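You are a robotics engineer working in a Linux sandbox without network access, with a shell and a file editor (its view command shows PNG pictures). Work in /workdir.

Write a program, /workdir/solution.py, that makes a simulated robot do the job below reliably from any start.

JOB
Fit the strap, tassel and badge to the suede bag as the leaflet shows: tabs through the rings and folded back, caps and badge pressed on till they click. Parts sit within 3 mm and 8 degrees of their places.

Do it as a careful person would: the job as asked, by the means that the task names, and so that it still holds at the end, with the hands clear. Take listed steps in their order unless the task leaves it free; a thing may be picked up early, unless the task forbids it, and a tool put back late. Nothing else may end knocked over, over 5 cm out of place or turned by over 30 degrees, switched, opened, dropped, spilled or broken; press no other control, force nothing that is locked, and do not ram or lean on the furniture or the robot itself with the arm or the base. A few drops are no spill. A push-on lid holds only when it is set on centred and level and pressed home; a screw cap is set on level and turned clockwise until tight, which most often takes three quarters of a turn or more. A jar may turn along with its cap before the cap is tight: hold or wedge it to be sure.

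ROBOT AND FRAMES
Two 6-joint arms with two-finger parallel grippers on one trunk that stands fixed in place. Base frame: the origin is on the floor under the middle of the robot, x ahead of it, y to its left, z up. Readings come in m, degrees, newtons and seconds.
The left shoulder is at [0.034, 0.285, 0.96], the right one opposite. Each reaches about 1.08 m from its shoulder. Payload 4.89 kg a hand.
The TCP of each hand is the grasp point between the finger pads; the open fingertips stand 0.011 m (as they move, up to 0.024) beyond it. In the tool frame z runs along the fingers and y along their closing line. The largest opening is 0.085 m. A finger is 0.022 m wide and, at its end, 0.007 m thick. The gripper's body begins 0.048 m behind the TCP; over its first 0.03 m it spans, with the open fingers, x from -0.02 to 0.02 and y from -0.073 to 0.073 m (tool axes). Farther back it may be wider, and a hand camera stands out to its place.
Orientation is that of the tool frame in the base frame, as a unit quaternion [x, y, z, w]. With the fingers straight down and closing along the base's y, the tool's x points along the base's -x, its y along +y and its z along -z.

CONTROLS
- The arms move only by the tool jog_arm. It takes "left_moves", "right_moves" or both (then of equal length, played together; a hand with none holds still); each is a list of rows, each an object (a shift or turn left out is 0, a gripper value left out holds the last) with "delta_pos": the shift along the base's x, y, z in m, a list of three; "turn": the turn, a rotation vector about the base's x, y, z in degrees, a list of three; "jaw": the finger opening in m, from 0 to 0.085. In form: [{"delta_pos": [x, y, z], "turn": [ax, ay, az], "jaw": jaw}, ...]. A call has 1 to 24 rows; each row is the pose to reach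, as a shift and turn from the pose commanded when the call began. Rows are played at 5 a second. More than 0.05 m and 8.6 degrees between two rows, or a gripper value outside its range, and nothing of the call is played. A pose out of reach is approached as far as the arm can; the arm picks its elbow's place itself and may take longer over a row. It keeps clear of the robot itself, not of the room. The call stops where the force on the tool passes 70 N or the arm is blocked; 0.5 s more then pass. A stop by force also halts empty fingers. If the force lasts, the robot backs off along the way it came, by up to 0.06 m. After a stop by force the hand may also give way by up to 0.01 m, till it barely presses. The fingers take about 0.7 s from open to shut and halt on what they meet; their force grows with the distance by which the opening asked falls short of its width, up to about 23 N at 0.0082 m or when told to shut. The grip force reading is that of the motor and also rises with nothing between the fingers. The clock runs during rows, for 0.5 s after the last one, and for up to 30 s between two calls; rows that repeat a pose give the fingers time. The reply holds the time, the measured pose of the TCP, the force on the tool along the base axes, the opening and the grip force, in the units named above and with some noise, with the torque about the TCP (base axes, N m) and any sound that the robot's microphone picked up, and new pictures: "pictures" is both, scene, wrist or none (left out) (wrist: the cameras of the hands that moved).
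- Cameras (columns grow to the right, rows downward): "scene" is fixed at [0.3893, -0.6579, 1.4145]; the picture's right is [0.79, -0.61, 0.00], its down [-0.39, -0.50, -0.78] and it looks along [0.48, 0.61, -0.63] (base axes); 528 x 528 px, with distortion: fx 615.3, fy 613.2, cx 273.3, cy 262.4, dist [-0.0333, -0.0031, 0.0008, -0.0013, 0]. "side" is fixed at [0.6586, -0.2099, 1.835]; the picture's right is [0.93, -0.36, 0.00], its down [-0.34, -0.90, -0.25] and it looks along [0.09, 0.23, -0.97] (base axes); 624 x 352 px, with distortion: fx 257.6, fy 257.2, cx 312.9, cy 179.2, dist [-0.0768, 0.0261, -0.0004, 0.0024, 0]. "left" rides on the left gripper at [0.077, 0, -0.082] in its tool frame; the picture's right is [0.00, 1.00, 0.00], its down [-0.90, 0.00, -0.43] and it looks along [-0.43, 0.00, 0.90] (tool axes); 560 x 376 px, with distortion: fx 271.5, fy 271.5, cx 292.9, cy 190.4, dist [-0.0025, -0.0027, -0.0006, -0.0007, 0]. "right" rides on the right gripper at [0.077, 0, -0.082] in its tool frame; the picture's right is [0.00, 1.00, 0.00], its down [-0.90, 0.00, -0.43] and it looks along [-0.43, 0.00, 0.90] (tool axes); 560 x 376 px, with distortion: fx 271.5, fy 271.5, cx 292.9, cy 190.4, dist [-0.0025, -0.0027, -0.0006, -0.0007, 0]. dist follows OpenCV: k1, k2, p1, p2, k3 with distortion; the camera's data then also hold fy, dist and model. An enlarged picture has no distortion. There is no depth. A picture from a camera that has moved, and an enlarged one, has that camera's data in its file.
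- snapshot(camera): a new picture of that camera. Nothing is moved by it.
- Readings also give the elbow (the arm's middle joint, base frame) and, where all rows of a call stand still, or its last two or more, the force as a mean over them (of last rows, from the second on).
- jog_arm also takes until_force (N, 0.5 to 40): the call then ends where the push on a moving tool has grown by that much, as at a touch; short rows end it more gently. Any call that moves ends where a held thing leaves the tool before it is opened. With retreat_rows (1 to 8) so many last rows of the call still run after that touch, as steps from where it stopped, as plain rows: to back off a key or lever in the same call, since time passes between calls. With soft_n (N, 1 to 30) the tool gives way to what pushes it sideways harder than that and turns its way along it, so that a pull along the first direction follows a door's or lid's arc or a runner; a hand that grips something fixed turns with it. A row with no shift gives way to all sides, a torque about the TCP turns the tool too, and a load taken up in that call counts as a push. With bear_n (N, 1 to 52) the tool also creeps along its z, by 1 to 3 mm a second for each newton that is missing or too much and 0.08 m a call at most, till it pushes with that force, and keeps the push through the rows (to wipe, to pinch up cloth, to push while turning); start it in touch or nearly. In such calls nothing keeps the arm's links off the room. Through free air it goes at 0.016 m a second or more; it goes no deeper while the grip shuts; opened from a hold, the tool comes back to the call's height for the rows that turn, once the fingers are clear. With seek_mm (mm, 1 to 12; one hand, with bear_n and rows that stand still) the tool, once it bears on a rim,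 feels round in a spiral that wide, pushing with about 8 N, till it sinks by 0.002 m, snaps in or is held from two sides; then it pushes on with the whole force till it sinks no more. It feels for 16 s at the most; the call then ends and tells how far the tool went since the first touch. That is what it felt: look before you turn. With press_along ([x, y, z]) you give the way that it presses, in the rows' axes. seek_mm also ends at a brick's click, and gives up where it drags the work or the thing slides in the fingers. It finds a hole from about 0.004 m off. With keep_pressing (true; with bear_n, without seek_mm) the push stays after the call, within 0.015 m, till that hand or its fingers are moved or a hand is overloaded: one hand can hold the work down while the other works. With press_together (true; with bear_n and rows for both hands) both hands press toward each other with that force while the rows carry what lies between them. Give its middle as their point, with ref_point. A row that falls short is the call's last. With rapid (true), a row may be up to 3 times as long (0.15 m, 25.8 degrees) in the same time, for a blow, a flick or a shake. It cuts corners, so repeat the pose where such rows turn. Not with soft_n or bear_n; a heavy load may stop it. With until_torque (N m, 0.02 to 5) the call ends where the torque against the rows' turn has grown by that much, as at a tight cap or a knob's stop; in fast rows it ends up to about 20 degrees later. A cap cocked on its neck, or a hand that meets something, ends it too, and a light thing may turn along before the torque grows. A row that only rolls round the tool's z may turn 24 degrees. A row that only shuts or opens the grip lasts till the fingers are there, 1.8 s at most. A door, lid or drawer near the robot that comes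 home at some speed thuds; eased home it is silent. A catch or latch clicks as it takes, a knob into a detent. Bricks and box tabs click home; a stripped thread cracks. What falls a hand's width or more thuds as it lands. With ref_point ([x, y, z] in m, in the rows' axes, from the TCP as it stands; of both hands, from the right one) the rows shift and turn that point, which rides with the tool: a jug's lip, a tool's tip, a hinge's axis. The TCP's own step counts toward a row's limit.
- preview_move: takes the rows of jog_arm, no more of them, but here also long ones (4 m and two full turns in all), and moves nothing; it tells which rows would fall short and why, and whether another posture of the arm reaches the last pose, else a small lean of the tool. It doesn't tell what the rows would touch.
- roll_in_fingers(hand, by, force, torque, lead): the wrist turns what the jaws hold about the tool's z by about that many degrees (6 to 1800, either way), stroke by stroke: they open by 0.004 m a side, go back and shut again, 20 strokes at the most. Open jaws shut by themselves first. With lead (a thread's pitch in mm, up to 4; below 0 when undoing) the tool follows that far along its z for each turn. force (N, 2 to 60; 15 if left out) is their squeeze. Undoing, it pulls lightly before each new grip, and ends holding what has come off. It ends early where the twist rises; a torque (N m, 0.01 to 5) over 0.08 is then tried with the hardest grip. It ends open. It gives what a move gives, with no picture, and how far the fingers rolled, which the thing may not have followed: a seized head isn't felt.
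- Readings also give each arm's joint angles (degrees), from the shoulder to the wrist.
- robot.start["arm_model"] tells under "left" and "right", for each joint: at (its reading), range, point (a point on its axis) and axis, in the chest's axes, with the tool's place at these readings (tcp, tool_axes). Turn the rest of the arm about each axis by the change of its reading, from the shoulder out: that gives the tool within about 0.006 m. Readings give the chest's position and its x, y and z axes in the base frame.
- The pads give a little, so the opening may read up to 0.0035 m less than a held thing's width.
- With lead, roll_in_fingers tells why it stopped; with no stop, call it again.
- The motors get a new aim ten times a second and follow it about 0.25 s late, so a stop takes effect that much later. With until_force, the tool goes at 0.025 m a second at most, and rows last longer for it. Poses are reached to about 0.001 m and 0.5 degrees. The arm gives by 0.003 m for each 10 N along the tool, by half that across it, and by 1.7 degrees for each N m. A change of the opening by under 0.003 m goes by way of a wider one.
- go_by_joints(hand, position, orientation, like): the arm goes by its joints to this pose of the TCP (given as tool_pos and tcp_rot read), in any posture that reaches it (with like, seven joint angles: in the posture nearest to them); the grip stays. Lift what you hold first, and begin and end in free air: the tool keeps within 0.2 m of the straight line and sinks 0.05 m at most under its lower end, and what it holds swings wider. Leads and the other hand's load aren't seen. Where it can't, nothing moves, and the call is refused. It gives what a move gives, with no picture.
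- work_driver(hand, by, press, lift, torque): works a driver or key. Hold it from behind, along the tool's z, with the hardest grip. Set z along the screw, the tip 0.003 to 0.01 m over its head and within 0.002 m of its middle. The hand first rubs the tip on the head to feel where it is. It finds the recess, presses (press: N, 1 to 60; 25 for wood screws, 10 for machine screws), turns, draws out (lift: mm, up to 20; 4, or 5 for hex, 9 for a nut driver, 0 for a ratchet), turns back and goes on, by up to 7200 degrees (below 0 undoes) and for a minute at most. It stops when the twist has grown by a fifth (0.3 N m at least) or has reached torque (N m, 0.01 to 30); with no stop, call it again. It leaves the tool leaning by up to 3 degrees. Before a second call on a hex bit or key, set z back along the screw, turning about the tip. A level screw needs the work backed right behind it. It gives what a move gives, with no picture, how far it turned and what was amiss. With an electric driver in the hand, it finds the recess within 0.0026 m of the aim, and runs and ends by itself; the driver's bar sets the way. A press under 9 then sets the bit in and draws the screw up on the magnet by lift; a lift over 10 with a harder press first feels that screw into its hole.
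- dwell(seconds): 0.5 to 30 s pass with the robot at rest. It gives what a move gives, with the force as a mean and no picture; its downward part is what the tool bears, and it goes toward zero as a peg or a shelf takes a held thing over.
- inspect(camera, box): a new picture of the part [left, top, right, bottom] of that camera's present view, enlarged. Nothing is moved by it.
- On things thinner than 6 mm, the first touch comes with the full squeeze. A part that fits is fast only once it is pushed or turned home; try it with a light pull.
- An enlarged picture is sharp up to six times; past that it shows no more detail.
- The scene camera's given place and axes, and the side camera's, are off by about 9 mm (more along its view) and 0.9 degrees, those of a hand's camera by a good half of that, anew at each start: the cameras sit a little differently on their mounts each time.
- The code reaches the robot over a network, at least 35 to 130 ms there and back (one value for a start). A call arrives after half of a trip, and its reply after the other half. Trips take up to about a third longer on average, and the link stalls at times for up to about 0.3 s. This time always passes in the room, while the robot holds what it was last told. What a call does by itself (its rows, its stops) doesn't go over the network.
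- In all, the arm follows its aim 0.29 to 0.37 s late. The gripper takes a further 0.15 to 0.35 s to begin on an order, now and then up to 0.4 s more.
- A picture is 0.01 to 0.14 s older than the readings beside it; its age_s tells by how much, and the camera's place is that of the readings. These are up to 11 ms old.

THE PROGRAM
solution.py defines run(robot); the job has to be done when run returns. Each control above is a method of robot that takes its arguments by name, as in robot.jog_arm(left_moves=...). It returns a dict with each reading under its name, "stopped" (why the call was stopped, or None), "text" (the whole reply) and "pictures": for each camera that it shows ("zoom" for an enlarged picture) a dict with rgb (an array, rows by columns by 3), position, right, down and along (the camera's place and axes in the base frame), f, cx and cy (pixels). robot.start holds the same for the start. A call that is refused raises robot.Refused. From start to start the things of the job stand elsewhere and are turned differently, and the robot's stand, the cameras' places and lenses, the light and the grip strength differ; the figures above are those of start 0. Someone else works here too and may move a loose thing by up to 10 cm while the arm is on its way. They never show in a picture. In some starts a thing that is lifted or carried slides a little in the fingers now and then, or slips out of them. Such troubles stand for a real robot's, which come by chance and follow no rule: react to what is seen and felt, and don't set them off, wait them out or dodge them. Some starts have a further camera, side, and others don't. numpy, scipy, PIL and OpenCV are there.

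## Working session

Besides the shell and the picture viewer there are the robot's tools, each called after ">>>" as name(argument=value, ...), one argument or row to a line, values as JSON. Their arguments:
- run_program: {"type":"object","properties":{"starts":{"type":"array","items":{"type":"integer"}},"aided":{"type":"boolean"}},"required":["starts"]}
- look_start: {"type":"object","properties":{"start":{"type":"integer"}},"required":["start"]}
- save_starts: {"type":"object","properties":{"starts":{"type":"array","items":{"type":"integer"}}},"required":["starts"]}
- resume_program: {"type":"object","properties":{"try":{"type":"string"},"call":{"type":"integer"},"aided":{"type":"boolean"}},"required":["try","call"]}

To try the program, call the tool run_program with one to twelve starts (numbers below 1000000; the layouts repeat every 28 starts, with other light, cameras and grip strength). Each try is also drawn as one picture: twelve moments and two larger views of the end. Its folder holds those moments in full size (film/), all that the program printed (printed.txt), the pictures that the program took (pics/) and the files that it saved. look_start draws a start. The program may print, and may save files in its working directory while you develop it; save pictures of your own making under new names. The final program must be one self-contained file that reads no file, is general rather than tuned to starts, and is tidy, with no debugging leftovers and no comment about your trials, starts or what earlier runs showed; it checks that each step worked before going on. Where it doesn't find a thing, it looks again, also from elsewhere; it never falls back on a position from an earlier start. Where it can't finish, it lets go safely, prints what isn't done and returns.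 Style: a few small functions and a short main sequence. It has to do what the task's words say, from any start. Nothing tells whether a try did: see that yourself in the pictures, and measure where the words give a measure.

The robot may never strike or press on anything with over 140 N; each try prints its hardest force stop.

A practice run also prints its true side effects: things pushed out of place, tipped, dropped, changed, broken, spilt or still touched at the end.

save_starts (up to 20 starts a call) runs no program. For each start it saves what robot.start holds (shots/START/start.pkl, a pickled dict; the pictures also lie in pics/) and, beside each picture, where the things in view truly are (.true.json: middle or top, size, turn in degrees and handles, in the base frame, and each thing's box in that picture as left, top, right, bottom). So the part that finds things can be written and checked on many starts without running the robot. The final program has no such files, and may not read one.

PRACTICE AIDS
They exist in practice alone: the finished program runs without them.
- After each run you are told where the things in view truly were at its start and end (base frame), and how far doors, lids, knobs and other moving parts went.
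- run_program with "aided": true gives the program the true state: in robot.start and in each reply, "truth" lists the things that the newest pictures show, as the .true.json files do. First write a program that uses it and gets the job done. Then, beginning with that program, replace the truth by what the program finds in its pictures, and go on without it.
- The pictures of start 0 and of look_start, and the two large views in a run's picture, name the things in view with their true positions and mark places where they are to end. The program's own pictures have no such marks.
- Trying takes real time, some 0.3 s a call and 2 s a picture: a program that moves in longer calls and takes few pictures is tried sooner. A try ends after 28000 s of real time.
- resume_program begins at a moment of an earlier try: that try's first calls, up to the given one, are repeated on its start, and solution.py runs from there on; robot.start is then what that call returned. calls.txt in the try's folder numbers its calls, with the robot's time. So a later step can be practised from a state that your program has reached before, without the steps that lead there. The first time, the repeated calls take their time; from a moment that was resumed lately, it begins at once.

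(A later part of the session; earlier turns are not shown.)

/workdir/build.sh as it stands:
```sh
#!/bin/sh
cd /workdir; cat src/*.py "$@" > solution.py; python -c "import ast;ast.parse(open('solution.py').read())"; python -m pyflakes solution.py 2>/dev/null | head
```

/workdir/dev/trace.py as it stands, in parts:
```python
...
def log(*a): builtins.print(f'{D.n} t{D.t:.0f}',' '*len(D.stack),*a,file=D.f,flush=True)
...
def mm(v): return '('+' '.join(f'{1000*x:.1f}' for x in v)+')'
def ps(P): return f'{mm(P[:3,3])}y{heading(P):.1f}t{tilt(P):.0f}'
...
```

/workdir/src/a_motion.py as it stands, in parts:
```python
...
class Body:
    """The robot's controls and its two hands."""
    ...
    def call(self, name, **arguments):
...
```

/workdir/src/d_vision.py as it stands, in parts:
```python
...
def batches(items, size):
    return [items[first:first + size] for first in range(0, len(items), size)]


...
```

```bash
cd /workdir && cat src/i_steps.py dev/trace.py dev/x.py dev/tr.sh dev/ed.py
```

```text
# ---------------------------------------------------------------- the steps of the leaflet

def heard_click(reply):
    return "heard: click" in reply["text"] or "heard: snap" in reply["text"]


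def over_seat(bench, hand, place, along=0.0, above=0.0):
    """The tool's pose that holds the part so far along and above its place on the bag."""
    return bench.bag @ place @ shift(0, along, above) @ hand.load.grip


def seat_error(bench, hand, seat):
    """Looks down on a hung part and its tab. Returns the part's pose in the frame of its seat."""
    travel(bench, hand, bench.bag @ seat.pose @ shift(0, 0.02, 0.075) @ pointing(90), 0.05)
    view = hand.look((bench.bag @ seat.tab.root)[:3, 3], 0.16)
    track_bag(bench, view)
    measure_fold(bench, view, seat.tab)
    bar = inverse(seat.pose) @ seat.tab.root
    swung = every(bench.bag @ seat.pose @ bar, turn(*grid([-2, -10], 0, [-18, -9, 0, 9, 18]).T), inverse(bar))
    score, pose = refit(seat.part, [view], at_height(swung, BAG_TOP + seat.pose[2, 3]), FLAT, 0.0045)
    error = inverse(bench.bag @ seat.pose) @ pose
    if score < 0.6 * LEAST_LIKENESS or gap(error @ bar, bar) > 0.016:
        raise Setback(f"the {seat.part.name} is not on its tab")
    return error


def thread(bench, seat):
    """Lowers a ring over its tab, and bends the tab half over so that the ring stays at its root."""
    hand, place = fetch(bench, seat)
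    tab = seat.tab
    if seat is RING_SEATS[0]:
        pay_out(bench, hand, bench.bag @ place @ shift(0, 0.015, tab.length + 0.025))
    elif seat.part is RING:
        travel(bench, hand, over_seat(bench, hand, place, 0.16, 0.09), headroom=0.07)
    travel(bench, hand, over_seat(bench, hand, place, 0.015, tab.length + 0.02), headroom=0.012)
    view = hand.look(carry(bench.bag @ tab.root, (0, 0.02, 0.03)), 0.2)
    track_bag(bench, view)
    check_grip(hand, view)
    fold = np.radians(measure_fold(bench, view, tab, 50))
    back, top = tab.length * np.sin(fold) + 0.004, tab.length * np.cos(fold)
    low = min(0.5 * tab.length, top - 0.008)
    hand.ease(over_seat(bench, hand, place, -back, top + 0.01), 0.001)
    way = [(-back, top + 0.002), (-low * np.tan(fold) - 0.004, low), (-low - 0.011, low), (-low, low), (-0.004, 0.004)]
    goals = [over_seat(bench, hand, place, *point) for point in way]
    expect_arrival(hand, hand.move(*goals, step=0.005, until_force=6), goals[-1])
    hand.ease(over_seat(bench, hand, place, above=0.001), 0.0007, until_force=4)
    release(hand)
    bench.folds[tab], bench.lead = 45, (hand, (bench.bag @ place)[:3, 3])
    seat_error(bench, hand, seat)
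    bench.filled.append(seat)
    bench.lead = None


def hang_strap(bench):
    """Hangs both rings; a new attempt lifts the whole strap again."""
    bench.filled.clear()
    bench.lead = None
    for seat in RING_SEATS:
        thread(bench, seat)


def press_tab(bench, hand, tab):
    """Folds a tab back over its studs with the fingertips. Returns whether it clicked."""
    radius = np.mean([gap(at_height(tab.root, 0), stud) for stud in tab.studs])

    def tips(along, above):
        return bench.bag @ tab.root @ shift(0, along, above + tip_length(0.009)) @ pointing(90)

    lean = np.sin(np.radians(bench.folds[tab]))
    behind = 0.018 - min(tab.length * lean, radius * lean)
    hand.move(*[tips(behind, tab.length + 0.01)] * 4, tips(behind, radius + 0.004), step=0.02, jaw=0.009)
    reply = hand.move(tips(min(behind, 0), radius), tips(-0.7 * radius, 0.6 * radius), tips(-radius, 0.008), tips(-radius, -0.003),
                      step=0.004, until_force=9)
    hand.move(tips(-radius, 0.035))
    return heard_click(reply)


def nudge(bench, hand, seat, error, gain):
    """Takes hold of a hung part and slides it against its error."""
    pose = bench.bag @ seat.pose @ error
    ways = ways_to_hold(bench, hand, seat.part, pose, seat)
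    if not ways:
        raise Setback(f"the fingers cannot get at the {seat.part.name}")
    take(bench, hand, pose, ways[0][1])
    middle = pose[:3, 3] - gain * (pose - bench.bag @ seat.pose)[:3, 3] * (1, 1, 0)
    hand.ease(shift(*middle) @ turn(z=-gain * wrapped(heading(error))) @ shift(*-pose[:3, 3]) @ hand.pose, 0.0005, until_force=5)
    release(hand)


def fold(bench, seat):
    """Sees to it that a tab lies folded flat, with its part in place."""
    hand, nudges = bench.body.left if seat.part is RING else bench.body.right, 0
    for _ in range(9):
        error, folded = seat_error(bench, hand, seat), bench.folds[seat.tab] > 85
        misfit = max(np.hypot(*error[:2, 3]) / 0.003, abs(wrapped(heading(error))) / 8)
        if misfit > (min(0.5 + 0.1 * nudges, 0.9) if folded else 1.3):
            nudge(bench, hand, seat, error, min(1 + 0.5 * nudges, 2.5, 1 + 1.5 / misfit))
            nudges += 1
        elif folded:
            return
        else:
            press_tab(bench, hand, seat.tab)
    raise Setback(f"the tab does not lie flat with the {seat.part.name} in its place")


def press_on(bench, seat):
    """Sets a cap or the badge on its place and presses it home."""
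    hand, place = fetch(bench, seat)
    travel(bench, hand, over_seat(bench, hand, place, above=0.02))
    hand.move(*[over_seat(bench, hand, place, above=0.018)] * 2)
    track_bag(bench, hand.look())
    check_grip(hand, hand.look(carry(bench.bag @ place, 0.01 * UP), 0.02 + size_of(seat.part)))
    hand.move(*[over_seat(bench, hand, place, above=0.007)] * 2, step=0.006)
    reply = hand.move(over_seat(bench, hand, place, above=0.006), over_seat(bench, hand, place, above=-0.008), step=0.0015, until_force=14)
    if not heard_click(reply):
        hand.move(raised(hand.pose, 0.006))
        reply = bench.body.play({hand: [hand.pose] * 6}, bear_n=22, seek_mm=3, press_along=[0, 0, -1])
    release(hand, 0.01)
    if not heard_click(reply):
        raise Setback(f"the {seat.part.name} did not click")
    bench.filled.append(seat)
    bench.lead = None


def let_go(bench):
    """Puts down what the hands hold and takes them clear."""
    for hand in bench.body.hands:
        if hand.load and hand.width > hand.load.width - 0.004:
            part, pose = hand.load.part, hand.pose @ inverse(hand.load.grip)
            sole = carry(pose, part.hull)[:, 2].min()
            put_down(bench, hand, shift(*free_spot(bench, hand, part, pose) - (*pose[:2, 3], sole)) @ pose)
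        elif gap(hand.pose, hand.rest) > 0.03:
            release(hand)
    park(bench, bench.body.hands)


def attempt(bench, name, step, *arguments):
    """Takes a step, and again after a fresh look round if it does not work out."""
    for number in range(5):
        try:
            if number:
                let_go(bench)
                survey(bench)
            step(bench, *arguments)
            return True
        except Setback as setback:
            print(f"{name}: {setback}")
    return False


def steps(bench):
    def each(verb, step, seats):
        return [(f"{verb} the {seat.tab.name if step is fold else seat.name}", step, seat) for seat in seats]

    return [("find the bag", survey),
            *((f"gauge the {hand.side} camera", calibrate, hand) for hand in bench.body.hands),
            ("lay out the bag", lay_out_bag),
            ("hang the strap", hang_strap), *each("fold", fold, RING_SEATS), *each("check", fold, RING_SEATS[:1]),
            *each("press on", press_on, CAP_SEATS[:4]),
            *each("hang", thread, [TASSEL_SEAT]), *each("fold", fold, [TASSEL_SEAT]),
            *each("press on", press_on, [CAP_SEATS[4], BADGE_SEAT])]


def run(robot):
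    bench = Bench(robot)
    to_do = steps(bench)
    while to_do and attempt(bench, *to_do[0]):
        to_do.pop(0)
    attempt(bench, "take the hands clear", let_go)
    print("Not done: " + "; ".join(name for name, *_ in to_do) if to_do else "Strap, tassel and badge are fitted.")

# ---- dev only
import time, pickle, re, functools, traceback, builtins
np.set_printoptions(precision=4,suppress=True,linewidth=200)
class Dev: pass
D=Dev(); D.f=open('trace.txt','w'); D.n=0; D.t=0; D.truth=[]; D.known={}; D.views=[]; D.stack=[]; D.t0=time.time(); D.bench=None; D.part='cap'; D.res=[]
def log(*a): builtins.print(f'{D.n} t{D.t:.0f}',' '*len(D.stack),*a,file=D.f,flush=True)
def print(*a): builtins.print(f'[{D.n} t{D.t:.0f}]',*[x[:60] if str(x).startswith('Not done') else x for x in a]); log('!!',*a)
def mm(v): return '('+' '.join(f'{1000*x:.1f}' for x in v)+')'
def ps(P): return f'{mm(P[:3,3])}y{heading(P):.1f}t{tilt(P):.0f}'
def fmt(r):
    if isinstance(r,np.ndarray) and r.shape==(4,4): return ps(r)
    if isinstance(r,Load): return f'Load[{mm(r.grip[:3,3])} z{r.grip[:3,2].round(2)} x{r.grip[:3,0].round(1)} w{r.width}]'
    if isinstance(r,Hand): return r.side
    if isinstance(r,(Seat,Tab,Part)): return r.name
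    if isinstance(r,(float,np.floating)): return f'{r:.3f}'
    if isinstance(r,tuple): return ' '.join(map(fmt,r))
    if isinstance(r,(list,np.ndarray)): return f'n={len(r)}'
    return '' if r is None or isinstance(r,(Bench,View,Shape)) else str(r)[:40]
class Spy:
    def __init__(s,robot): s._r=robot; s.start=robot.start; s.Refused=robot.Refused; D.truth=robot.start.get('truth',[])
    def __getattr__(s,name):
        def f(**k):
            r=getattr(s._r,name)(**k); D.n+=1; D.t=r.get('t',D.t); D.truth=r.get('truth',D.truth)
            if 't' in r:
                ex=[re.sub(r'the force on the tool changed.*','F',l)[:110] for l in r['text'].split('\n') if not l.startswith(('left_','right_','chest','t:','left joints','right joints'))]
                for h in ('left','right'):
                    if h+'_moves' in k and (ex or np.abs(r[h+'_contact_force']).max()>2.2 or 'delta_pos' not in k[h+'_moves'][0] and k[h+'_moves'][0]['jaw']==0): log('.',h[0],mm(r[h+'_tool_pos']),'F',r[h+'_contact_force'],'w',r[h+'_width'],*ex)
                for h in D.bench.body.hands if D.bench else ():
                    if h.side+'_moves' in k and h.load: D.part=h.load.part.name
                    if h.side+'_moves' in k and ('put_down' in D.stack): log('   ',tnear(D.part,np.array(r[h.side+'_tool_pos'])))
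            return r
        return f
def tpose(t): return shift(*t['centre'])@turn(z=t.get('yaw',0))
def tbag():
    for t in D.truth:
        if 'bag' in t['name']: D.known['bag']=at_height(tpose(t)@shift(y=-0.005),BAG_TOP)
    return D.known.get('bag')
def tnear(name,p):
    c=[t for t in D.truth if name in t['name']]
    if not c: return ''
    t=min(c,key=lambda t:np.linalg.norm(t['centre']-p)); return f"TRUE d{mm(t['centre']-p)}y{t.get('yaw')}t{t.get('tilt')}"
def trel(*names):
    B=D.bench.bag if D.bench.bag is not None else tbag()
    if B is None: return ''
    o=[]
    for t in D.truth:
        q=carry(inverse(B),t['centre'])
        if any(n in t['name'] for n in names) and np.abs(q).max()<0.2: o.append(f"{t['name'][:9]} {t['now']}" if 'now' in t else f"{t['name'].split()[-1]} {mm(q)}y{wrapped(t.get('yaw',0)-heading(B)):.0f}t{t.get('tilt')}")
    return 'TRUE '+'; '.join(o) if o else ''
def traced(name,enter=False,extra=None):
    fn=globals()[name]
    @functools.wraps(fn)
    def g(*a,**k):
        if enter: log('>',name,*map(fmt,a))
        D.stack.append(name)
        try: r=fn(*a,**k)
        finally: D.stack.pop()
        if not enter or extra or r is not None: log(name,fmt(r),extra(r,*a) if extra else '')
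        return r
    globals()[name]=g
_look=Hand.look
def look(self,*a):
    v=_look(self,*a); log('look',self.side[0],'pic',len(D.views))
    D.views.append(dict(n=D.n,side=self.side,tool=v.tool,focal=v.focal,centre=v.centre,width=self.width,mount=self.mount,cast=self.cast,stack=list(D.stack),truth=D.truth,bag=D.bench.bag,board=D.bench.board,load=self.load and (self.load.part.name,self.load.grip))); return v
Hand.look=look
_play=Body.play
def play(self,routes,*a,**k):
    o={h:h.pose for h in routes}; r=_play(self,routes,*a,**k)
    for h,p in routes.items(): D.res.append((D.n,h.side,len(p),gap(o[h],p[-1]),gap(p[-2],p[-1]) if len(p)>1 else 0,(h.pose-p[-1])[:3,3],bool(r['stopped']),list(D.stack)))
    return r
Body.play=play
_search=search
def search(*a,**k):
    r=_search(*a,**k)
    if D.stack and D.stack[-1] in('check_grip','track_bag','calibrate','take','seat_error'): log('search',f'{r[0]:.2f}',ps(inverse(a[1][0].tool)@r[1]) if D.stack[-1]=='check_grip' else ps(r[1]))
    return r
def install():
    G=globals(); state=lambda r,b,*a: trel(a[-1].part.name,*(['tab'] if a[-1].tab else []))
    for n,e,x in (('survey',False,lambda r,b: ps(b.bag)+trel('bag')),('calibrate',False,lambda r,b,h: mm((inverse(MOUNT)@h.mount)[:3,3])+ps(b.bag)+trel('bag')),
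        ('lead_bag',True,lambda r,b,p:'goal '+ps(p[-1])),('track_bag',False,lambda r,b,v:trel('bag')),('measure_fold',False,lambda *a:trel('tab')),
        ('fit_lying',False,lambda r,p,*a:tnear(p.name,r[1][:3,3])),('examine',False,None),('ways_to_hold',False,None),('way_to_seat',False,None),('way_to_right',False,None),('take',True,None),
        ('check_grip',False,lambda r,h,v:tnear(h.load.part.name,(v.tool@inverse(h.load.grip))[:3,3])),('put_down',True,None),('let_go',True,None),
        ('thread',True,None),('fold',True,None),('press_on',True,state),('seat_error',False,state),('nudge',True,None),('pay_out',True,None),('press_tab',False,None)):
        if n in G: traced(n,e,x)
    _init=Bench.__init__
    def init(self,robot): _init(self,robot); D.bench=self
    Bench.__init__=init
    _attempt=attempt
    def att(bench,name,*a):
        pickle.dump(dict(name=name,hands={h.side:(h.mount,h.cast,h.offset,{k:v for k,v in h.lens.items()}) for h in bench.body.hands},bag=bench.bag,folds=list(bench.folds.values()),filled=[s.name for s in bench.filled]),open(f'state{D.n}.pkl','wb'))
        log('=====',name)
        if D.stop and D.stop in name: return False
        return _attempt(bench,name,*a)
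    G['attempt']=att
D.stop=None; D.main=run
def run(robot):
    install()
    try: D.main(Spy(robot))
    except Exception: print(traceback.format_exc()[-500:])
    finally: pickle.dump(D.res,open('res.pkl','wb')); pickle.dump(D.views,open('views.pkl','wb')); print('real',round(time.time()-D.t0),'pics',len(D.views))
D.stop='press on'
#!/bin/sh
# tr.sh run from-pattern [lines]
sed -n "/$2/,\$p" /workdir/runs/$1/trace.txt | grep -v "ways_to_hold\|track_bag\|examine\| way_to_seat Load\|search\|(59[0-9]\.\|(60[0-9]\.. -*3[56].* 11[67]" | sed 's/  */ /g; s/stopped in row/stop/' | awk '/look . pic/{printf "p%s ",$NF;next}{print}' | cut -c1-${4:-210} | head -${3:-60}
import glob
def sub(old,new,count=1,files=None):
    hits=[f for f in (files or glob.glob('/workdir/src/*.py')+['/workdir/dev/trace.py']) if old in open(f).read()]
    assert len(hits)==1,(hits,old)
    s=open(hits[0]).read(); assert count==0 or s.count(old)==count,(s.count(old),old)
    open(hits[0],'w').write(s.replace(old,new))
def fn(name,new):
    """replace a top-level def/class (or delete with '')"""
    import re
    hits=[]
    for f in glob.glob('/workdir/src/*.py'):
        s=open(f).read(); m=re.search(r'^(def|class) '+name+r'\b.*\n(?:(?: .*)?\n)*',s+'\n',re.M)
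        if m: hits.append((f,s,m))
    assert len(hits)==1,(name,len(hits))
    f,s,m=hits[0]; rest=s[m.end():]; new=new.strip('\n')
    out=s[:m.start()]+(new+'\n\n\n' if new else '')+rest
    open(f,'w').write(out.rstrip('\n')+'\n')
```

```bash
cd /workdir; ls runs | tail -20; ls runs/015_start1 runs/015_start1/film; cat dev/rv.py dev/mont.py
```

```text
012_start4
012_start7
012_start9
013_start2
013_start3
013_start5
013_start8
014_start1
014_start13
014_start2
014_start3
014_start4
014_start7
014_start8
014_start9
015_start1
015_start4
015_start7
015_start8
015_start9
runs/015_start1:
calls.txt
film
film.png
pics
printed.txt
res.pkl
solution.py
state0.pkl
state16.pkl
state239.pkl
state29.pkl
state3.pkl
state9.pkl
trace.txt
views.pkl

runs/015_start1/film:
00_0s.png
01_25s.png
02_57s.png
03_77s.png
04_103s.png
05_132s.png
06_156s.png
07_197s.png
08_241s.png
09_286s.png
10_356s.png
11_405s.png
# replay the views of a traced run
import sys; sys.path.insert(0,'/workdir/dev')
from off import *
from mont import mont
import functools, glob
np.set_printoptions(precision=4,suppress=True,linewidth=200)
@functools.lru_cache(None)
def recs(run): return pickle.load(open(f'/workdir/runs/{run}/views.pkl','rb'))
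def pic(run,i): return sorted(glob.glob(f'/workdir/runs/{run}/pics/*_zoom.png'),key=lambda f:int(f.split('/')[-1].split('_')[0]))[-len(recs(run)):][i]
def rview(run,i):
    e=recs(run)[i]; h=FakeHand(e['side']); h.mount=e['mount']; h.width=e['width']; h.cast=e['cast']; h.load=None
    C=e['tool']@MOUNT; rgb=cv2.imread(pic(run,i))[...,::-1].copy()
    v=View(h,dict(rgb=rgb,position=C[:3,3],right=C[:3,0],down=C[:3,1],along=C[:3,2],f=e['focal'],cx=e['centre'][0]+.5,cy=e['centre'][1]+.5)); v.rgb=rgb; v.e=e
    return v
def find(run,*names): return [i for i,e in enumerate(recs(run)) if e['stack'][-len(names):]==list(names)]
def mm(v): return '('+' '.join(f'{1000*x:.1f}' for x in v)+')'
def ps(P): return f'{mm(P[:3,3])}y{heading(P):.1f}t{tilt(P):.0f}'
if __name__=='__main__':
    # rv.py cols scale run:i,j run:k
    ims=[]
    for a in sys.argv[3:]:
        run,ii=a.split(':')
        ims+=[pic(run,int(i)) for i in ii.split(',')]
    mont(ims,'/workdir/v/a.png',int(sys.argv[1]),float(sys.argv[2]))
import sys
from PIL import Image, ImageDraw
def mont(files,out,cols=3,scale=1.0,label=True):
    ims=[Image.open(f).convert('RGB') if isinstance(f,str) else Image.fromarray(f) for f in files]
    w=int(max(i.width for i in ims)*scale);h=int(max(i.height for i in ims)*scale)
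    rows=(len(ims)+cols-1)//cols
    M=Image.new('RGB',(w*cols,h*rows))
    for k,i in enumerate(ims):
        i=i.resize((int(i.width*scale),int(i.height*scale)),Image.LANCZOS)
        if label and isinstance(files[k],str): ImageDraw.Draw(i).text((3,3),'/'.join(files[k].split('/')[-3:]),fill=(255,255,0))
        M.paste(i,((k%cols)*w,(k//cols)*h))
    M.save(out)
if __name__=='__main__':
    mont(sys.argv[4:],sys.argv[1],int(sys.argv[2]),float(sys.argv[3]))
```

```bash
cd /workdir && dev/tr.sh 015_start1 "hang the strap" 50
```

```text
29 t57 ===== hang the strap
29 t57 > thread strap ring on the right-hand tab
p13 p14 32 t59 fit_lying 0.551 (763.6 272.5 745.0)y-146.1t0 TRUE d(-1.6 -0.5 -0.0)y-147.0t0
p15 33 t59 fit_lying 0.548 (677.9 345.7 745.0)y-177.6t0 TRUE d(-0.9 0.3 0.0)y-178.0t0
p16 35 t63 fit_lying 0.555 (762.0 271.9 745.0)y-145.7t0 TRUE d(-0.0 0.1 0.0)y-147.0t0
35 t63 > take left (762.0 271.9 745.0)y-145.7t0 Load[(0.0 15.0 19.6) z[ 0. 0. -1.] x[-0. -1. -0.] w0.024]
p17 41 t72 . l (770.0 259.8 765.2) F [0.9, -0.5, 1.1] w 0.0241
41 t72 > pay_out left (860.0 100.6 882.4)y-0.3t0
p18 47 t90 check_grip TRUE d(0.7 3.0 -3.8)y-1.0t0
47 t90 measure_fold 0.000 TRUE right lea 0.0; middle le -0.7; left leat 0.4
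51 t99 . l (858.6 99.1 820.6) F [-1.0, 0.0, 0.7] w 0.0241 stop 2 (left hand): F
p19 55 t103 measure_fold 54.000 TRUE right lea 54.8; middle le -0.7; left leat 0.4
55 t103 seat_error (3.1 -3.8 0.0)y-12.4t2 TRUE ring (92.6 97.6 5.0)y-13t11; right lea 54.8; middle le -0.7; left leat 0.4
55 t103 > thread strap ring on the left-hand tab
p20 p21 58 t107 fit_lying 0.457 (776.9 567.3 745.0)y-179.4t180 TRUE d(1.1 -0.3 1.0)y-1.0t180
p22 60 t111 fit_lying 0.462 (777.7 567.8 745.0)y-180.0t180 TRUE d(0.3 -0.8 1.0)y-1.0t180
p23 62 t115 fit_lying 0.444 (778.0 565.8 745.0)y-181.4t180 TRUE d(0.0 1.2 1.0)y-1.0t180
62 t115 way_to_seat 
62 t115 !! hang the strap: the strap is twisted
62 t115 > let_go 
p24 p25 67 t121 survey (765.1 -15.3 796.0)y-0.4t0TRUE bag (0.9 4.3 -21.0)y-1t0
67 t121 > thread strap ring on the right-hand tab
p26 p27 70 t123 fit_lying 0.536 (776.5 567.5 746.1)y-181.0t177 TRUE d(1.5 -0.5 -0.1)y-1.0t180
p28 71 t123 fit_lying 0.166 (891.2 135.7 744.5)y-4.8t170 TRUE d(-31.2 -54.7 56.5)y-13.0t11
p29 72 t123 fit_lying 0.352 (862.3 84.7 801.2)y-6.1t3 TRUE d(-2.3 -3.7 -0.2)y-13.0t11
p30 73 t123 fit_lying 0.189 (890.9 209.4 756.0)y-7.0t90 TRUE d(-30.9 -128.4 45.0)y-13.0t11
p31 75 t128 fit_lying 0.387 (860.7 81.5 798.2)y-11.9t8 TRUE d(-0.7 -0.5 2.8)y-13.0t11
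p32 77 t132 fit_lying 0.334 (859.8 80.6 800.2)y-12.2t8 TRUE d(0.2 0.4 0.8)y-13.0t11
77 t132 > take left (859.8 80.6 800.2)y-12.2t8 Load[(0.0 12.3 23.5) z[ 0. 0.11 -0.99] x[ 0. -1. -0.1] w0.024]
p33 83 t139 . l (862.0 95.2 821.9) F [-0.2, -1.2, 0.3] w 0.0239
83 t139 > pay_out left (855.9 100.2 882.4)y-0.4t0
p34 89 t156 check_grip TRUE d(0.3 -0.3 0.5)y0.0t5
89 t156 measure_fold 4.000 TRUE right lea 3.4; middle le -0.7; left leat 0.4
p35 102 t175 measure_fold 50.000 TRUE right lea 50.0; middle le -0.7; left leat 0.4
102 t175 seat_error (5.9 -3.7 0.0)y-20.1t2 TRUE ring (95.4 98.8 5.0)y-21t9; right lea 50.0; middle le -0.7; left leat 0.4
102 t175 > thread strap ring on the left-hand tab
p36 p37 105 t179 fit_lying 0.467 (773.1 547.6 745.0)y-173.0t180 TRUE d(0.9 -0.6 1.0)y6.0t180
p38 107 t183 fit_lying 0.492 (773.6 547.8 745.0)y-173.7t180 TRUE d(0.4 -0.8 1.0)y6.0t180
p39 109 t186 fit_lying 0.467 (773.7 545.8 744.5)y-174.2t169 TRUE d(0.3 1.2 1.5)y6.0t180
109 t186 way_to_seat 
109 t186 !! hang the strap: the strap is twisted
109 t186 > let_go 
p40 p41 114 t193 survey (765.1 -15.4 796.0)y-0.4t0TRUE bag (0.9 4.4 -21.0)y-1t0
114 t193 > thread strap ring on the right-hand tab
p42 p43 117 t196 fit_lying 0.535 (773.1 547.6 746.5)y-171.3t169 TRUE d(0.9 -0.6 -0.5)y6.0t180
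p44 118 t196 fit_lying 0.214 (911.0 97.8 757.2)y-7.7t74 TRUE d(-48.0 -15.8 43.8)y-21.0t9
p45 119 t196 fit_lying 0.310 (864.8 84.5 801.0)y-17.6t0 TRUE d(-1.8 -2.5 -0.0)y-21.0t9
p46 120 t196 fit_lying 0.170 (914.1 274.4 756.0)y-162.3t90 TRUE d(-51.1 -192.4 45.0)y-21.0t9
p47 121 t196 fit_lying 0.149 (905.4 298.6 756.0)y-159.4t90 TRUE d(-42.4 -216.6 45.0)y-21.0t9
p48 123 t202 fit_lying 0.401 (863.6 82.1 798.5)y-19.7t6 TRUE d(-0.6 -0.1 2.5)y-21.0t9
```

View /workdir/runs/015_start1/film.png

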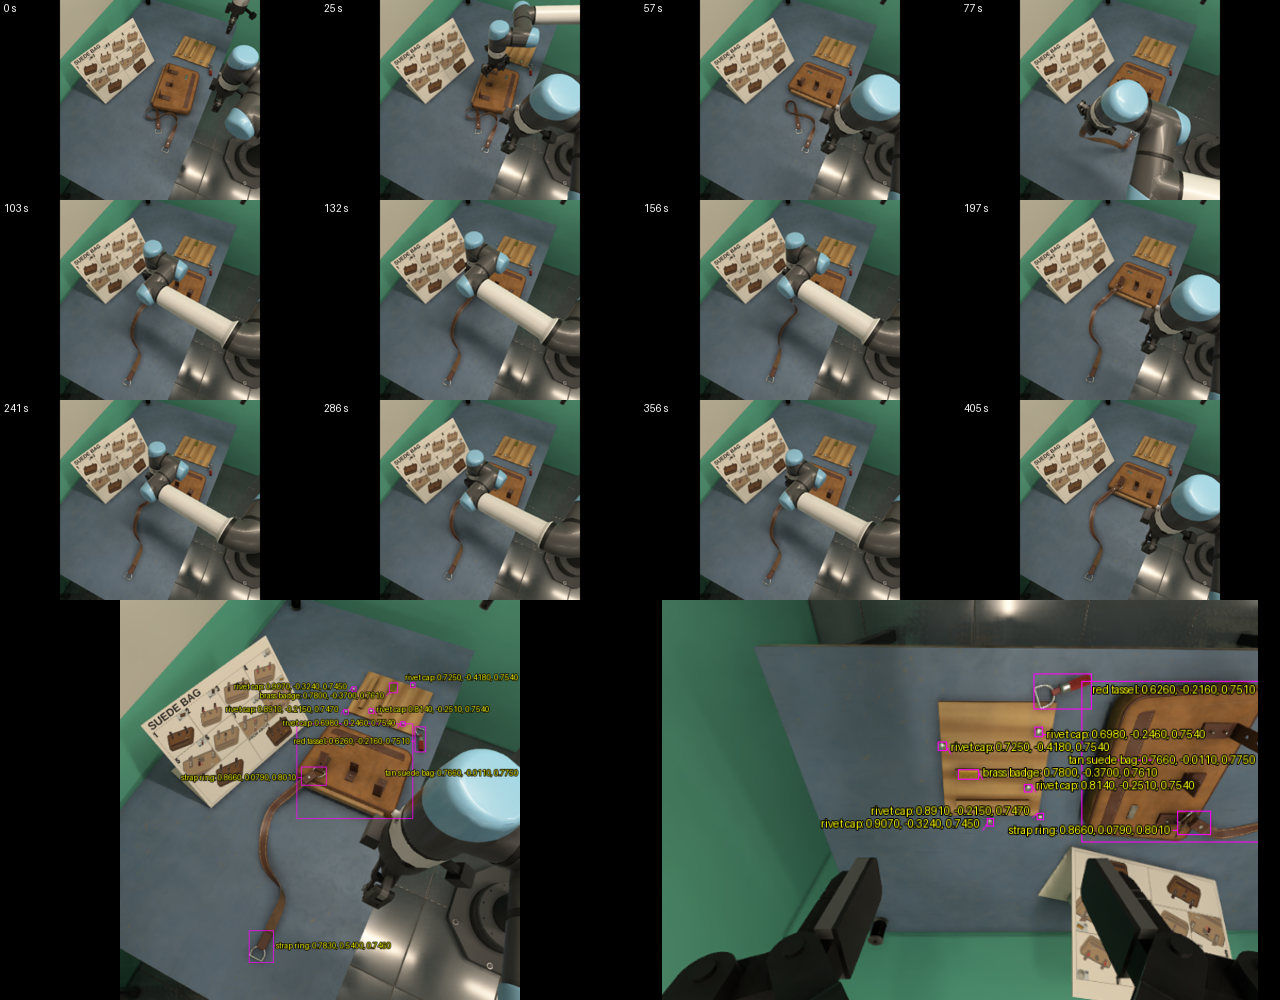

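```bash
cd /workdir && ls runs/015_start{4,7,8,9}/film; grep -h "pay_out" runs/015_start{4,7,8,9}/trace.txt | cut -c1-100; python dev/mont.py v/a.png 2 1.0 runs/015_start1/film/03_77s.png runs/015_start1/film/02_57s.png; python -c "
from PIL import Image; print(Image.open('/workdir/runs/015_start1/film/03_77s.png').size)"
```

```text
runs/015_start4/film:
00_0s.png
01_34s.png
02_62s.png
03_97s.png
04_124s.png
05_159s.png
06_205s.png
07_256s.png
08_319s.png
09_449s.png
10_556s.png
11_659s.png

runs/015_start7/film:
00_0s.png
01_21s.png
02_43s.png
03_69s.png
04_90s.png
05_108s.png
06_122s.png
07_148s.png
08_176s.png
09_207s.png
10_247s.png
11_277s.png

runs/015_start8/film:
00_0s.png
01_25s.png
02_56s.png
03_77s.png
04_99s.png
05_120s.png
06_150s.png
07_183s.png
08_237s.png
09_281s.png
10_353s.png
11_412s.png

runs/015_start9/film:
00_0s.png
01_21s.png
02_38s.png
03_60s.png
04_78s.png
05_91s.png
06_110s.png
07_128s.png
08_156s.png
09_185s.png
10_210s.png
11_244s.png
42 t74   > pay_out  left (867.2 171.4 882.4)y-9.6t0
91 t154   > pay_out  left (880.4 253.2 845.0)y-9.6t180
119 t197   > pay_out  left (880.4 253.2 845.0)y-9.6t180
139 t222   > pay_out  left (839.7 302.9 845.0)y1.4t180
163 t262   > pay_out  left (841.7 219.1 882.4)y1.4t0
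205 t326   > pay_out  left (837.8 300.6 845.0)y1.2t180
235 t370   > pay_out  left (837.8 300.6 845.0)y1.2t180
260 t414   > pay_out  left (837.8 300.6 845.0)y1.2t180
292 t465   > pay_out  left (837.8 300.6 845.0)y1.2t180
319 t509   > pay_out  left (837.8 300.6 845.0)y1.2t180
350 t559   > pay_out  left (833.9 304.7 845.0)y2.1t180
374 t604   > pay_out  left (837.0 221.0 882.4)y2.1t0
46 t84   > pay_out  left (886.6 140.1 882.4)y-9.1t0
44 t82   > pay_out  left (834.0 175.1 882.4)y0.5t0
75 t136   > pay_out  left (893.7 178.5 882.4)y-15.5t0
122 t212   > pay_out  left (893.4 178.6 882.4)y-15.4t0
170 t286   > pay_out  left (893.7 178.7 882.4)y-15.4t0
218 t361   > pay_out  left (893.2 178.7 882.4)y-15.4t0
55 t105   > pay_out  left (878.1 90.0 882.4)y0.3t0
(640, 400)
```

View /workdir/v/a.png

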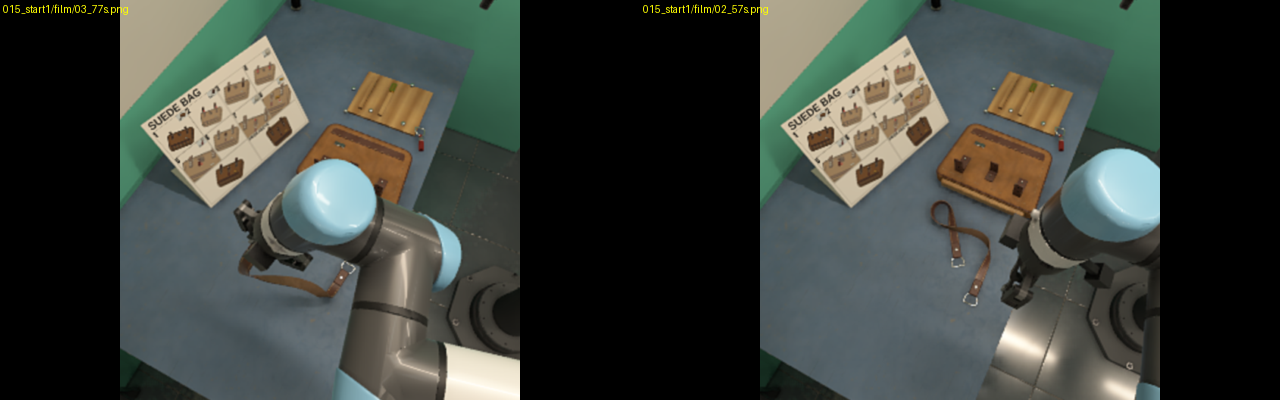

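```bash
cd /workdir && cat > dev/x.py <<'E'
D.stop='fold'
_play2=Body.play
def rings(): return '; '.join(f"{mm(t['centre'])}y{t.get('yaw')}t{t.get('tilt')}" for t in D.truth if 'ring' in t['name'])
def play2(self,routes,*a,**k):
    if 'pay_out' not in D.stack: return _play2(self,routes,*a,**k)
    (h,p),=routes.items()
    if p[-1][2,3]>1.2:
        r=_play2(self,routes,*a,pictures='both',**k); log('top',ps(h.pose),rings())
        for i in range(3):
            self.call('snapshot',camera='right'); self.call('dwell',seconds=0.5); log('top',rings())
        return r
    for b in batches(p,4):
        r=_play2(self,{h:b},*a,pictures='scene',**k); self.call('snapshot',camera='right'); log('low',ps(h.pose),rings())
    raise Exception('done')
Body.play=play2
E
./build.sh dev/trace.py dev/x.py
```

```text
(no output)
```

>>> run_program(
  starts=[1,8],
  aided=true,
)

```text
start 1: the program ran to its end; ended at 98 s after 65 calls; force stops 0; side effects: sb ring right is still touched; sb strap is still touched; picture: runs/016_start1/film.png
truly, at the start (base frame, m): tan suede bag middle [0.767, 0.021, 0.775], turned -81.0 degrees; red tassel middle [0.626, -0.216, 0.751], turned 21.0 degrees; strap ring middle [0.677, 0.345, 0.745], turned -179.0 degrees; strap ring middle [0.763, 0.272, 0.745], turned -153.0 degrees; rivet cap middle [0.698, -0.246, 0.754], turned -86.0 degrees; rivet cap middle [0.907, -0.324, 0.745], turned 97.0 degrees; rivet cap middle [0.891, -0.215, 0.747], turned 163.0 degrees; rivet cap middle [0.725, -0.418, 0.754], turned -171.0 degrees; rivet cap middle [0.814, -0.251, 0.754], turned -20.0 degrees; brass badge middle [0.78, -0.37, 0.761], turned -90.0 degrees; rivet board middle [0.768, -0.32, 0.749], turned -90.0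 degrees; middle leather tab middle [0.791, 0.024, 0.821], turned to 0.0 degrees (shut 90.0, open 0.0); left leather tab middle [0.824, 0.12, 0.831], turned to -0.0 degrees (shut 90.0, open 0.0); looped shoulder strap middle [0.761, 0.226, 0.757], its own corners [[0.665, 0.329, 0.745], [0.781, 0.264, 0.746], [0.76, 0.253, 0.746], [0.689, 0.329, 0.745]], 75% lying open; right leather tab middle [0.85, -0.058, 0.831], turned to -0.0 degrees (shut 90.0, open 0.0)
truly, at the end (base frame, m): tan suede bag middle [0.768, -0.006, 0.775], turned 0.0 degrees; red tassel middle [0.626, -0.216, 0.751], turned 21.0 degrees; strap ring middle [0.784, 0.541, 0.745], turned -157.0 degrees; strap ring middle [0.862, 0.107, 0.882], turned 0.0 degrees; rivet cap middle [0.698, -0.246, 0.754], turned -86.0 degrees; rivet cap middle [0.907, -0.324, 0.745], turned 97.0 degrees; rivet cap middle [0.891, -0.215, 0.747], turned 163.0 degrees; rivet cap middle [0.725, -0.418, 0.754], turned -171.0 degrees; rivet cap middle [0.814, -0.251, 0.754], turned -20.0 degrees; brass badge middle [0.78, -0.37, 0.761], turned -90.0 degrees; right leather tab middle [0.858, 0.064, 0.831], turned to 0.0 degrees (shut 90.0, open 0.0); middle leather tab middle [0.768, 0.018, 0.821], turned to -1.8 degrees (shut 90.0, open 0.0); left leather tab middle [0.678, 0.064, 0.831], turned to 0.4 degrees (shut 90.0, open 0.0); looped shoulder strap middle [0.84, 0.298, 0.773], its own corners [[0.779, 0.522, 0.746], [0.851, 0.122, 0.883], [0.872, 0.125, 0.882], [0.801, 0.531, 0.746]], 98% lying open; leaflet middle [1.135, 0.046, 0.873], turned -107.0 degrees
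truly, parts that move: middle leather tab turns from 90 (shut) to 0 (open) degrees: 0 at the start, -1.8 to 1.1 on the way, -1.8 at the end; left leather tab turns from 90 (shut) to 0 (open) degrees: -0 at the start, -0 to 0.4 on the way, 0.4 at the end; right leather tab turns from 90 (shut) to 0 (open) degrees: -0 at the start, -0 to -0 on the way, 0 at the end
[65 t98] ^^^^^^
  File "solution.py", line 1236, in pay_out
    expect_arrival(hand, hand.move(raised(top, -0.05), halfway, goal, step=0.025), goal)
                         ~~~~~~~~~^^^^^^^^^^^^^^^^^^^^^^^^^^^^^^^^^^^^^^^^^^^^^^^
  File "solution.py", line 243, in move
    return self.body.play({self: self.route(*poses, step=step)}, **options)
           ~~~~~~~~~~~~~~^^^^^^^^^^^^^^^^^^^^^^^^^^^^^^^^^^^^^^^^^^^^^^^^^^
  File "solution.py", line 1639, in play2
    raise Exception('done')
Exception: done

[65 t98] real 98 pics 18

start 8: the program ran to its end; ended at 113 s after 70 calls; force stops 0; side effects: sb ring left is still touched; sb strap is still touched; picture: runs/016_start8/film.png
truly, at the start (base frame, m): tan suede bag middle [0.851, 0.073, 0.775], turned 178.0 degrees; red tassel middle [0.652, -0.214, 0.756], turned 108.0 degrees; strap ring middle [0.75, 0.505, 0.745], turned 159.0 degrees; strap ring middle [0.661, 0.3, 0.745], turned -166.0 degrees; rivet cap middle [0.894, -0.103, 0.745], turned -77.0 degrees; rivet cap middle [0.923, -0.151, 0.745], turned -171.0 degrees; rivet cap middle [0.852, -0.171, 0.754], turned 109.0 degrees; rivet cap middle [0.881, -0.357, 0.745], turned -46.0 degrees; rivet cap middle [0.695, -0.285, 0.754], turned -67.0 degrees; brass badge middle [0.756, -0.234, 0.761], turned -82.0 degrees; looped shoulder strap middle [0.691,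 0.293, 0.76], its own corners [[0.733, 0.494, 0.745], [0.677, 0.288, 0.746], [0.653, 0.282, 0.746], [0.755, 0.485, 0.745]], 79% lying open; rivet board middle [0.737, -0.186, 0.749], turned -82.0 degrees; right leather tab middle [0.758, 0.006, 0.831], turned to -0.0 degrees (shut 90.0, open 0.0); middle leather tab middle [0.85, 0.049, 0.821], turned to 0.0 degrees (shut 90.0, open 0.0)
truly, at the end (base frame, m): tan suede bag middle [0.751, 0.066, 0.775], turned 1.0 degrees; red tassel middle [0.652, -0.214, 0.756], turned 108.0 degrees; strap ring middle [0.84, 0.181, 0.882], turned 2.0 degrees; strap ring middle [0.772, 0.601, 0.746], turned 31.0 degrees; rivet cap middle [0.894, -0.103, 0.745], turned -77.0 degrees; rivet cap middle [0.923, -0.151, 0.745], turned -171.0 degrees; rivet cap middle [0.852, -0.171, 0.754], turned 109.0 degrees; rivet cap middle [0.881, -0.357, 0.745], turned -46.0 degrees; rivet cap middle [0.695, -0.285, 0.754], turned -67.0 degrees; brass badge middle [0.756, -0.234, 0.761], turned -82.0 degrees; right leather tab middle [0.839, 0.138, 0.831], turned to 0.4 degrees (shut 90.0, open 0.0); middle leather tab middle [0.751, 0.09, 0.821], turned to -0.3 degrees (shut 90.0, open 0.0); left leather tab middle [0.659, 0.134, 0.831], turned to 0.3 degrees (shut 90.0, open 0.0); looped shoulder strap middle [0.836, 0.377, 0.781], its own corners [[0.85, 0.2, 0.882], [0.77, 0.581, 0.746], [0.79, 0.593, 0.745], [0.83, 0.195, 0.883]], 96% lying open; leaflet middle [1.17, 0.142, 0.873], turned -78.0 degrees; rivet board middle [0.737, -0.186, 0.749], turned -82.0 degrees
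truly, parts that move: right leather tab turns from 90 (shut) to 0 (open) degrees: -0 at the start, -0 to 0.4 on the way, 0.4 at the end; middle leather tab turns from 90 (shut) to 0 (open) degrees: 0 at the start, -0.3 to 3.4 on the way, -0.3 at the end; left leather tab turns from 90 (shut) to 0 (open) degrees: -0 at the start, -0 to 0.3 on the way, 0.3 at the end
[70 t113] ^^^^^^
  File "solution.py", line 1236, in pay_out
    expect_arrival(hand, hand.move(raised(top, -0.05), halfway, goal, step=0.025), goal)
                         ~~~~~~~~~^^^^^^^^^^^^^^^^^^^^^^^^^^^^^^^^^^^^^^^^^^^^^^^
  File "solution.py", line 243, in move
    return self.body.play({self: self.route(*poses, step=step)}, **options)
           ~~~~~~~~~~~~~~^^^^^^^^^^^^^^^^^^^^^^^^^^^^^^^^^^^^^^^^^^^^^^^^^^
  File "solution.py", line 1639, in play2
    raise Exception('done')
Exception: done

[70 t113] real 119 pics 18
```

```bash
cd /workdir && grep -h "top\|low " runs/016_start1/trace.txt runs/016_start8/trace.txt; ls runs/016_start8/pics | tail -42 | grep png | xargs
```

```text
43 t83    top (731.0 581.9 1370.3)y79.1t155 (792.0 646.0 854.0)y46.0t90; (737.0 568.0 1352.0)y-11.0t25
45 t84    top (766.0 615.0 851.0)y54.0t90; (737.0 568.0 1352.0)y-11.0t25
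47 t85    top (733.0 588.0 852.0)y50.0t91; (737.0 568.0 1352.0)y-11.0t25
49 t86    top (727.0 611.0 852.0)y45.0t93; (737.0 568.0 1352.0)y-11.0t25
51 t88    low (736.6 564.0 1306.1)y79.3t155 (738.0 571.0 788.0)y61.0t90; (743.0 549.0 1288.0)y-11.0t26
53 t89    low (757.0 494.4 1249.2)y79.2t155 (781.0 554.0 759.0)y-158.0t23; (763.0 480.0 1231.0)y-11.0t25
55 t91    low (776.8 421.5 1192.7)y78.7t155 (784.0 541.0 745.0)y-156.0t0; (783.0 407.0 1174.0)y-12.0t25
57 t92    low (796.2 352.0 1135.4)y79.0t155 (784.0 541.0 745.0)y-157.0t0; (802.0 338.0 1117.0)y-11.0t26
59 t94    low (815.2 284.7 1068.9)y82.1t162 (784.0 541.0 745.0)y-157.0t0; (819.0 270.0 1050.0)y-8.0t18
61 t95    low (833.1 219.9 1001.6)y85.3t169 (784.0 541.0 745.0)y-157.0t0; (835.0 206.0 983.0)y-5.0t11
63 t97    low (851.6 153.9 937.1)y88.1t177 (784.0 541.0 745.0)y-157.0t0; (852.0 139.0 918.0)y-2.0t4
65 t98    low (861.6 121.7 901.6)y-269.8t180 (784.0 541.0 745.0)y-157.0t0; (862.0 107.0 882.0)y0.0t1
    expect_arrival(hand, hand.move(raised(top, -0.05), halfway, goal, step=0.025), goal)
48 t97    top (710.1 665.4 1369.2)y78.7t155 (717.0 651.0 1349.0)y-11.0t25; (761.0 707.0 852.0)y59.0t88
50 t98    top (717.0 651.0 1349.0)y-11.0t25; (697.0 701.0 853.0)y54.0t96
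52 t99    top (717.0 651.0 1349.0)y-11.0t25; (713.0 687.0 851.0)y55.0t92
54 t100    top (717.0 651.0 1349.0)y-11.0t25; (778.0 686.0 853.0)y66.0t87
56 t102    low (719.7 624.7 1292.3)y79.3t155 (727.0 610.0 1272.0)y-11.0t25; (766.0 632.0 776.0)y53.0t82
58 t104    low (738.0 552.7 1234.1)y79.0t155 (744.0 538.0 1214.0)y-11.0t25; (771.0 603.0 749.0)y29.0t162
60 t105    low (759.4 481.6 1181.0)y78.7t155 (766.0 467.0 1161.0)y-11.0t25; (772.0 601.0 746.0)y32.0t180
62 t107    low (778.9 411.0 1121.0)y80.0t157 (785.0 396.0 1101.0)y-10.0t23; (772.0 601.0 746.0)y30.0t180
64 t108    low (797.5 347.5 1050.7)y83.2t164 (802.0 333.0 1030.0)y-7.0t16; (772.0 601.0 746.0)y30.0t180
66 t110    low (814.9 278.4 987.6)y86.9t171 (818.0 263.0 967.0)y-3.0t9; (772.0 601.0 746.0)y30.0t180
68 t112    low (833.7 211.3 919.8)y-269.7t178 (835.0 197.0 899.0)y0.0t2; (772.0 601.0 746.0)y30.0t180
70 t113    low (839.8 195.8 903.7)y-268.3t180 (840.0 181.0 882.0)y2.0t1; (772.0 601.0 746.0)y31.0t180
    expect_arrival(hand, hand.move(raised(top, -0.05), halfway, goal, step=0.025), goal)
059_left.png 059_scene.png 060_right.png 062_right.png 064_right.png 066_scene.png 067_right.png 068_scene.png 069_right.png 070_scene.png 071_right.png 072_scene.png 073_right.png 074_scene.png 075_right.png 076_scene.png 077_right.png 078_scene.png 079_right.png 080_scene.png 081_right.png
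```

```bash
cd /workdir && P=runs/016_start8/pics; python dev/mont.py v/a.png 3 0.9 $P/059_scene.png $P/066_scene.png $P/068_scene.png $P/064_right.png $P/067_right.png $P/069_right.png
```

```text
(no output)
```

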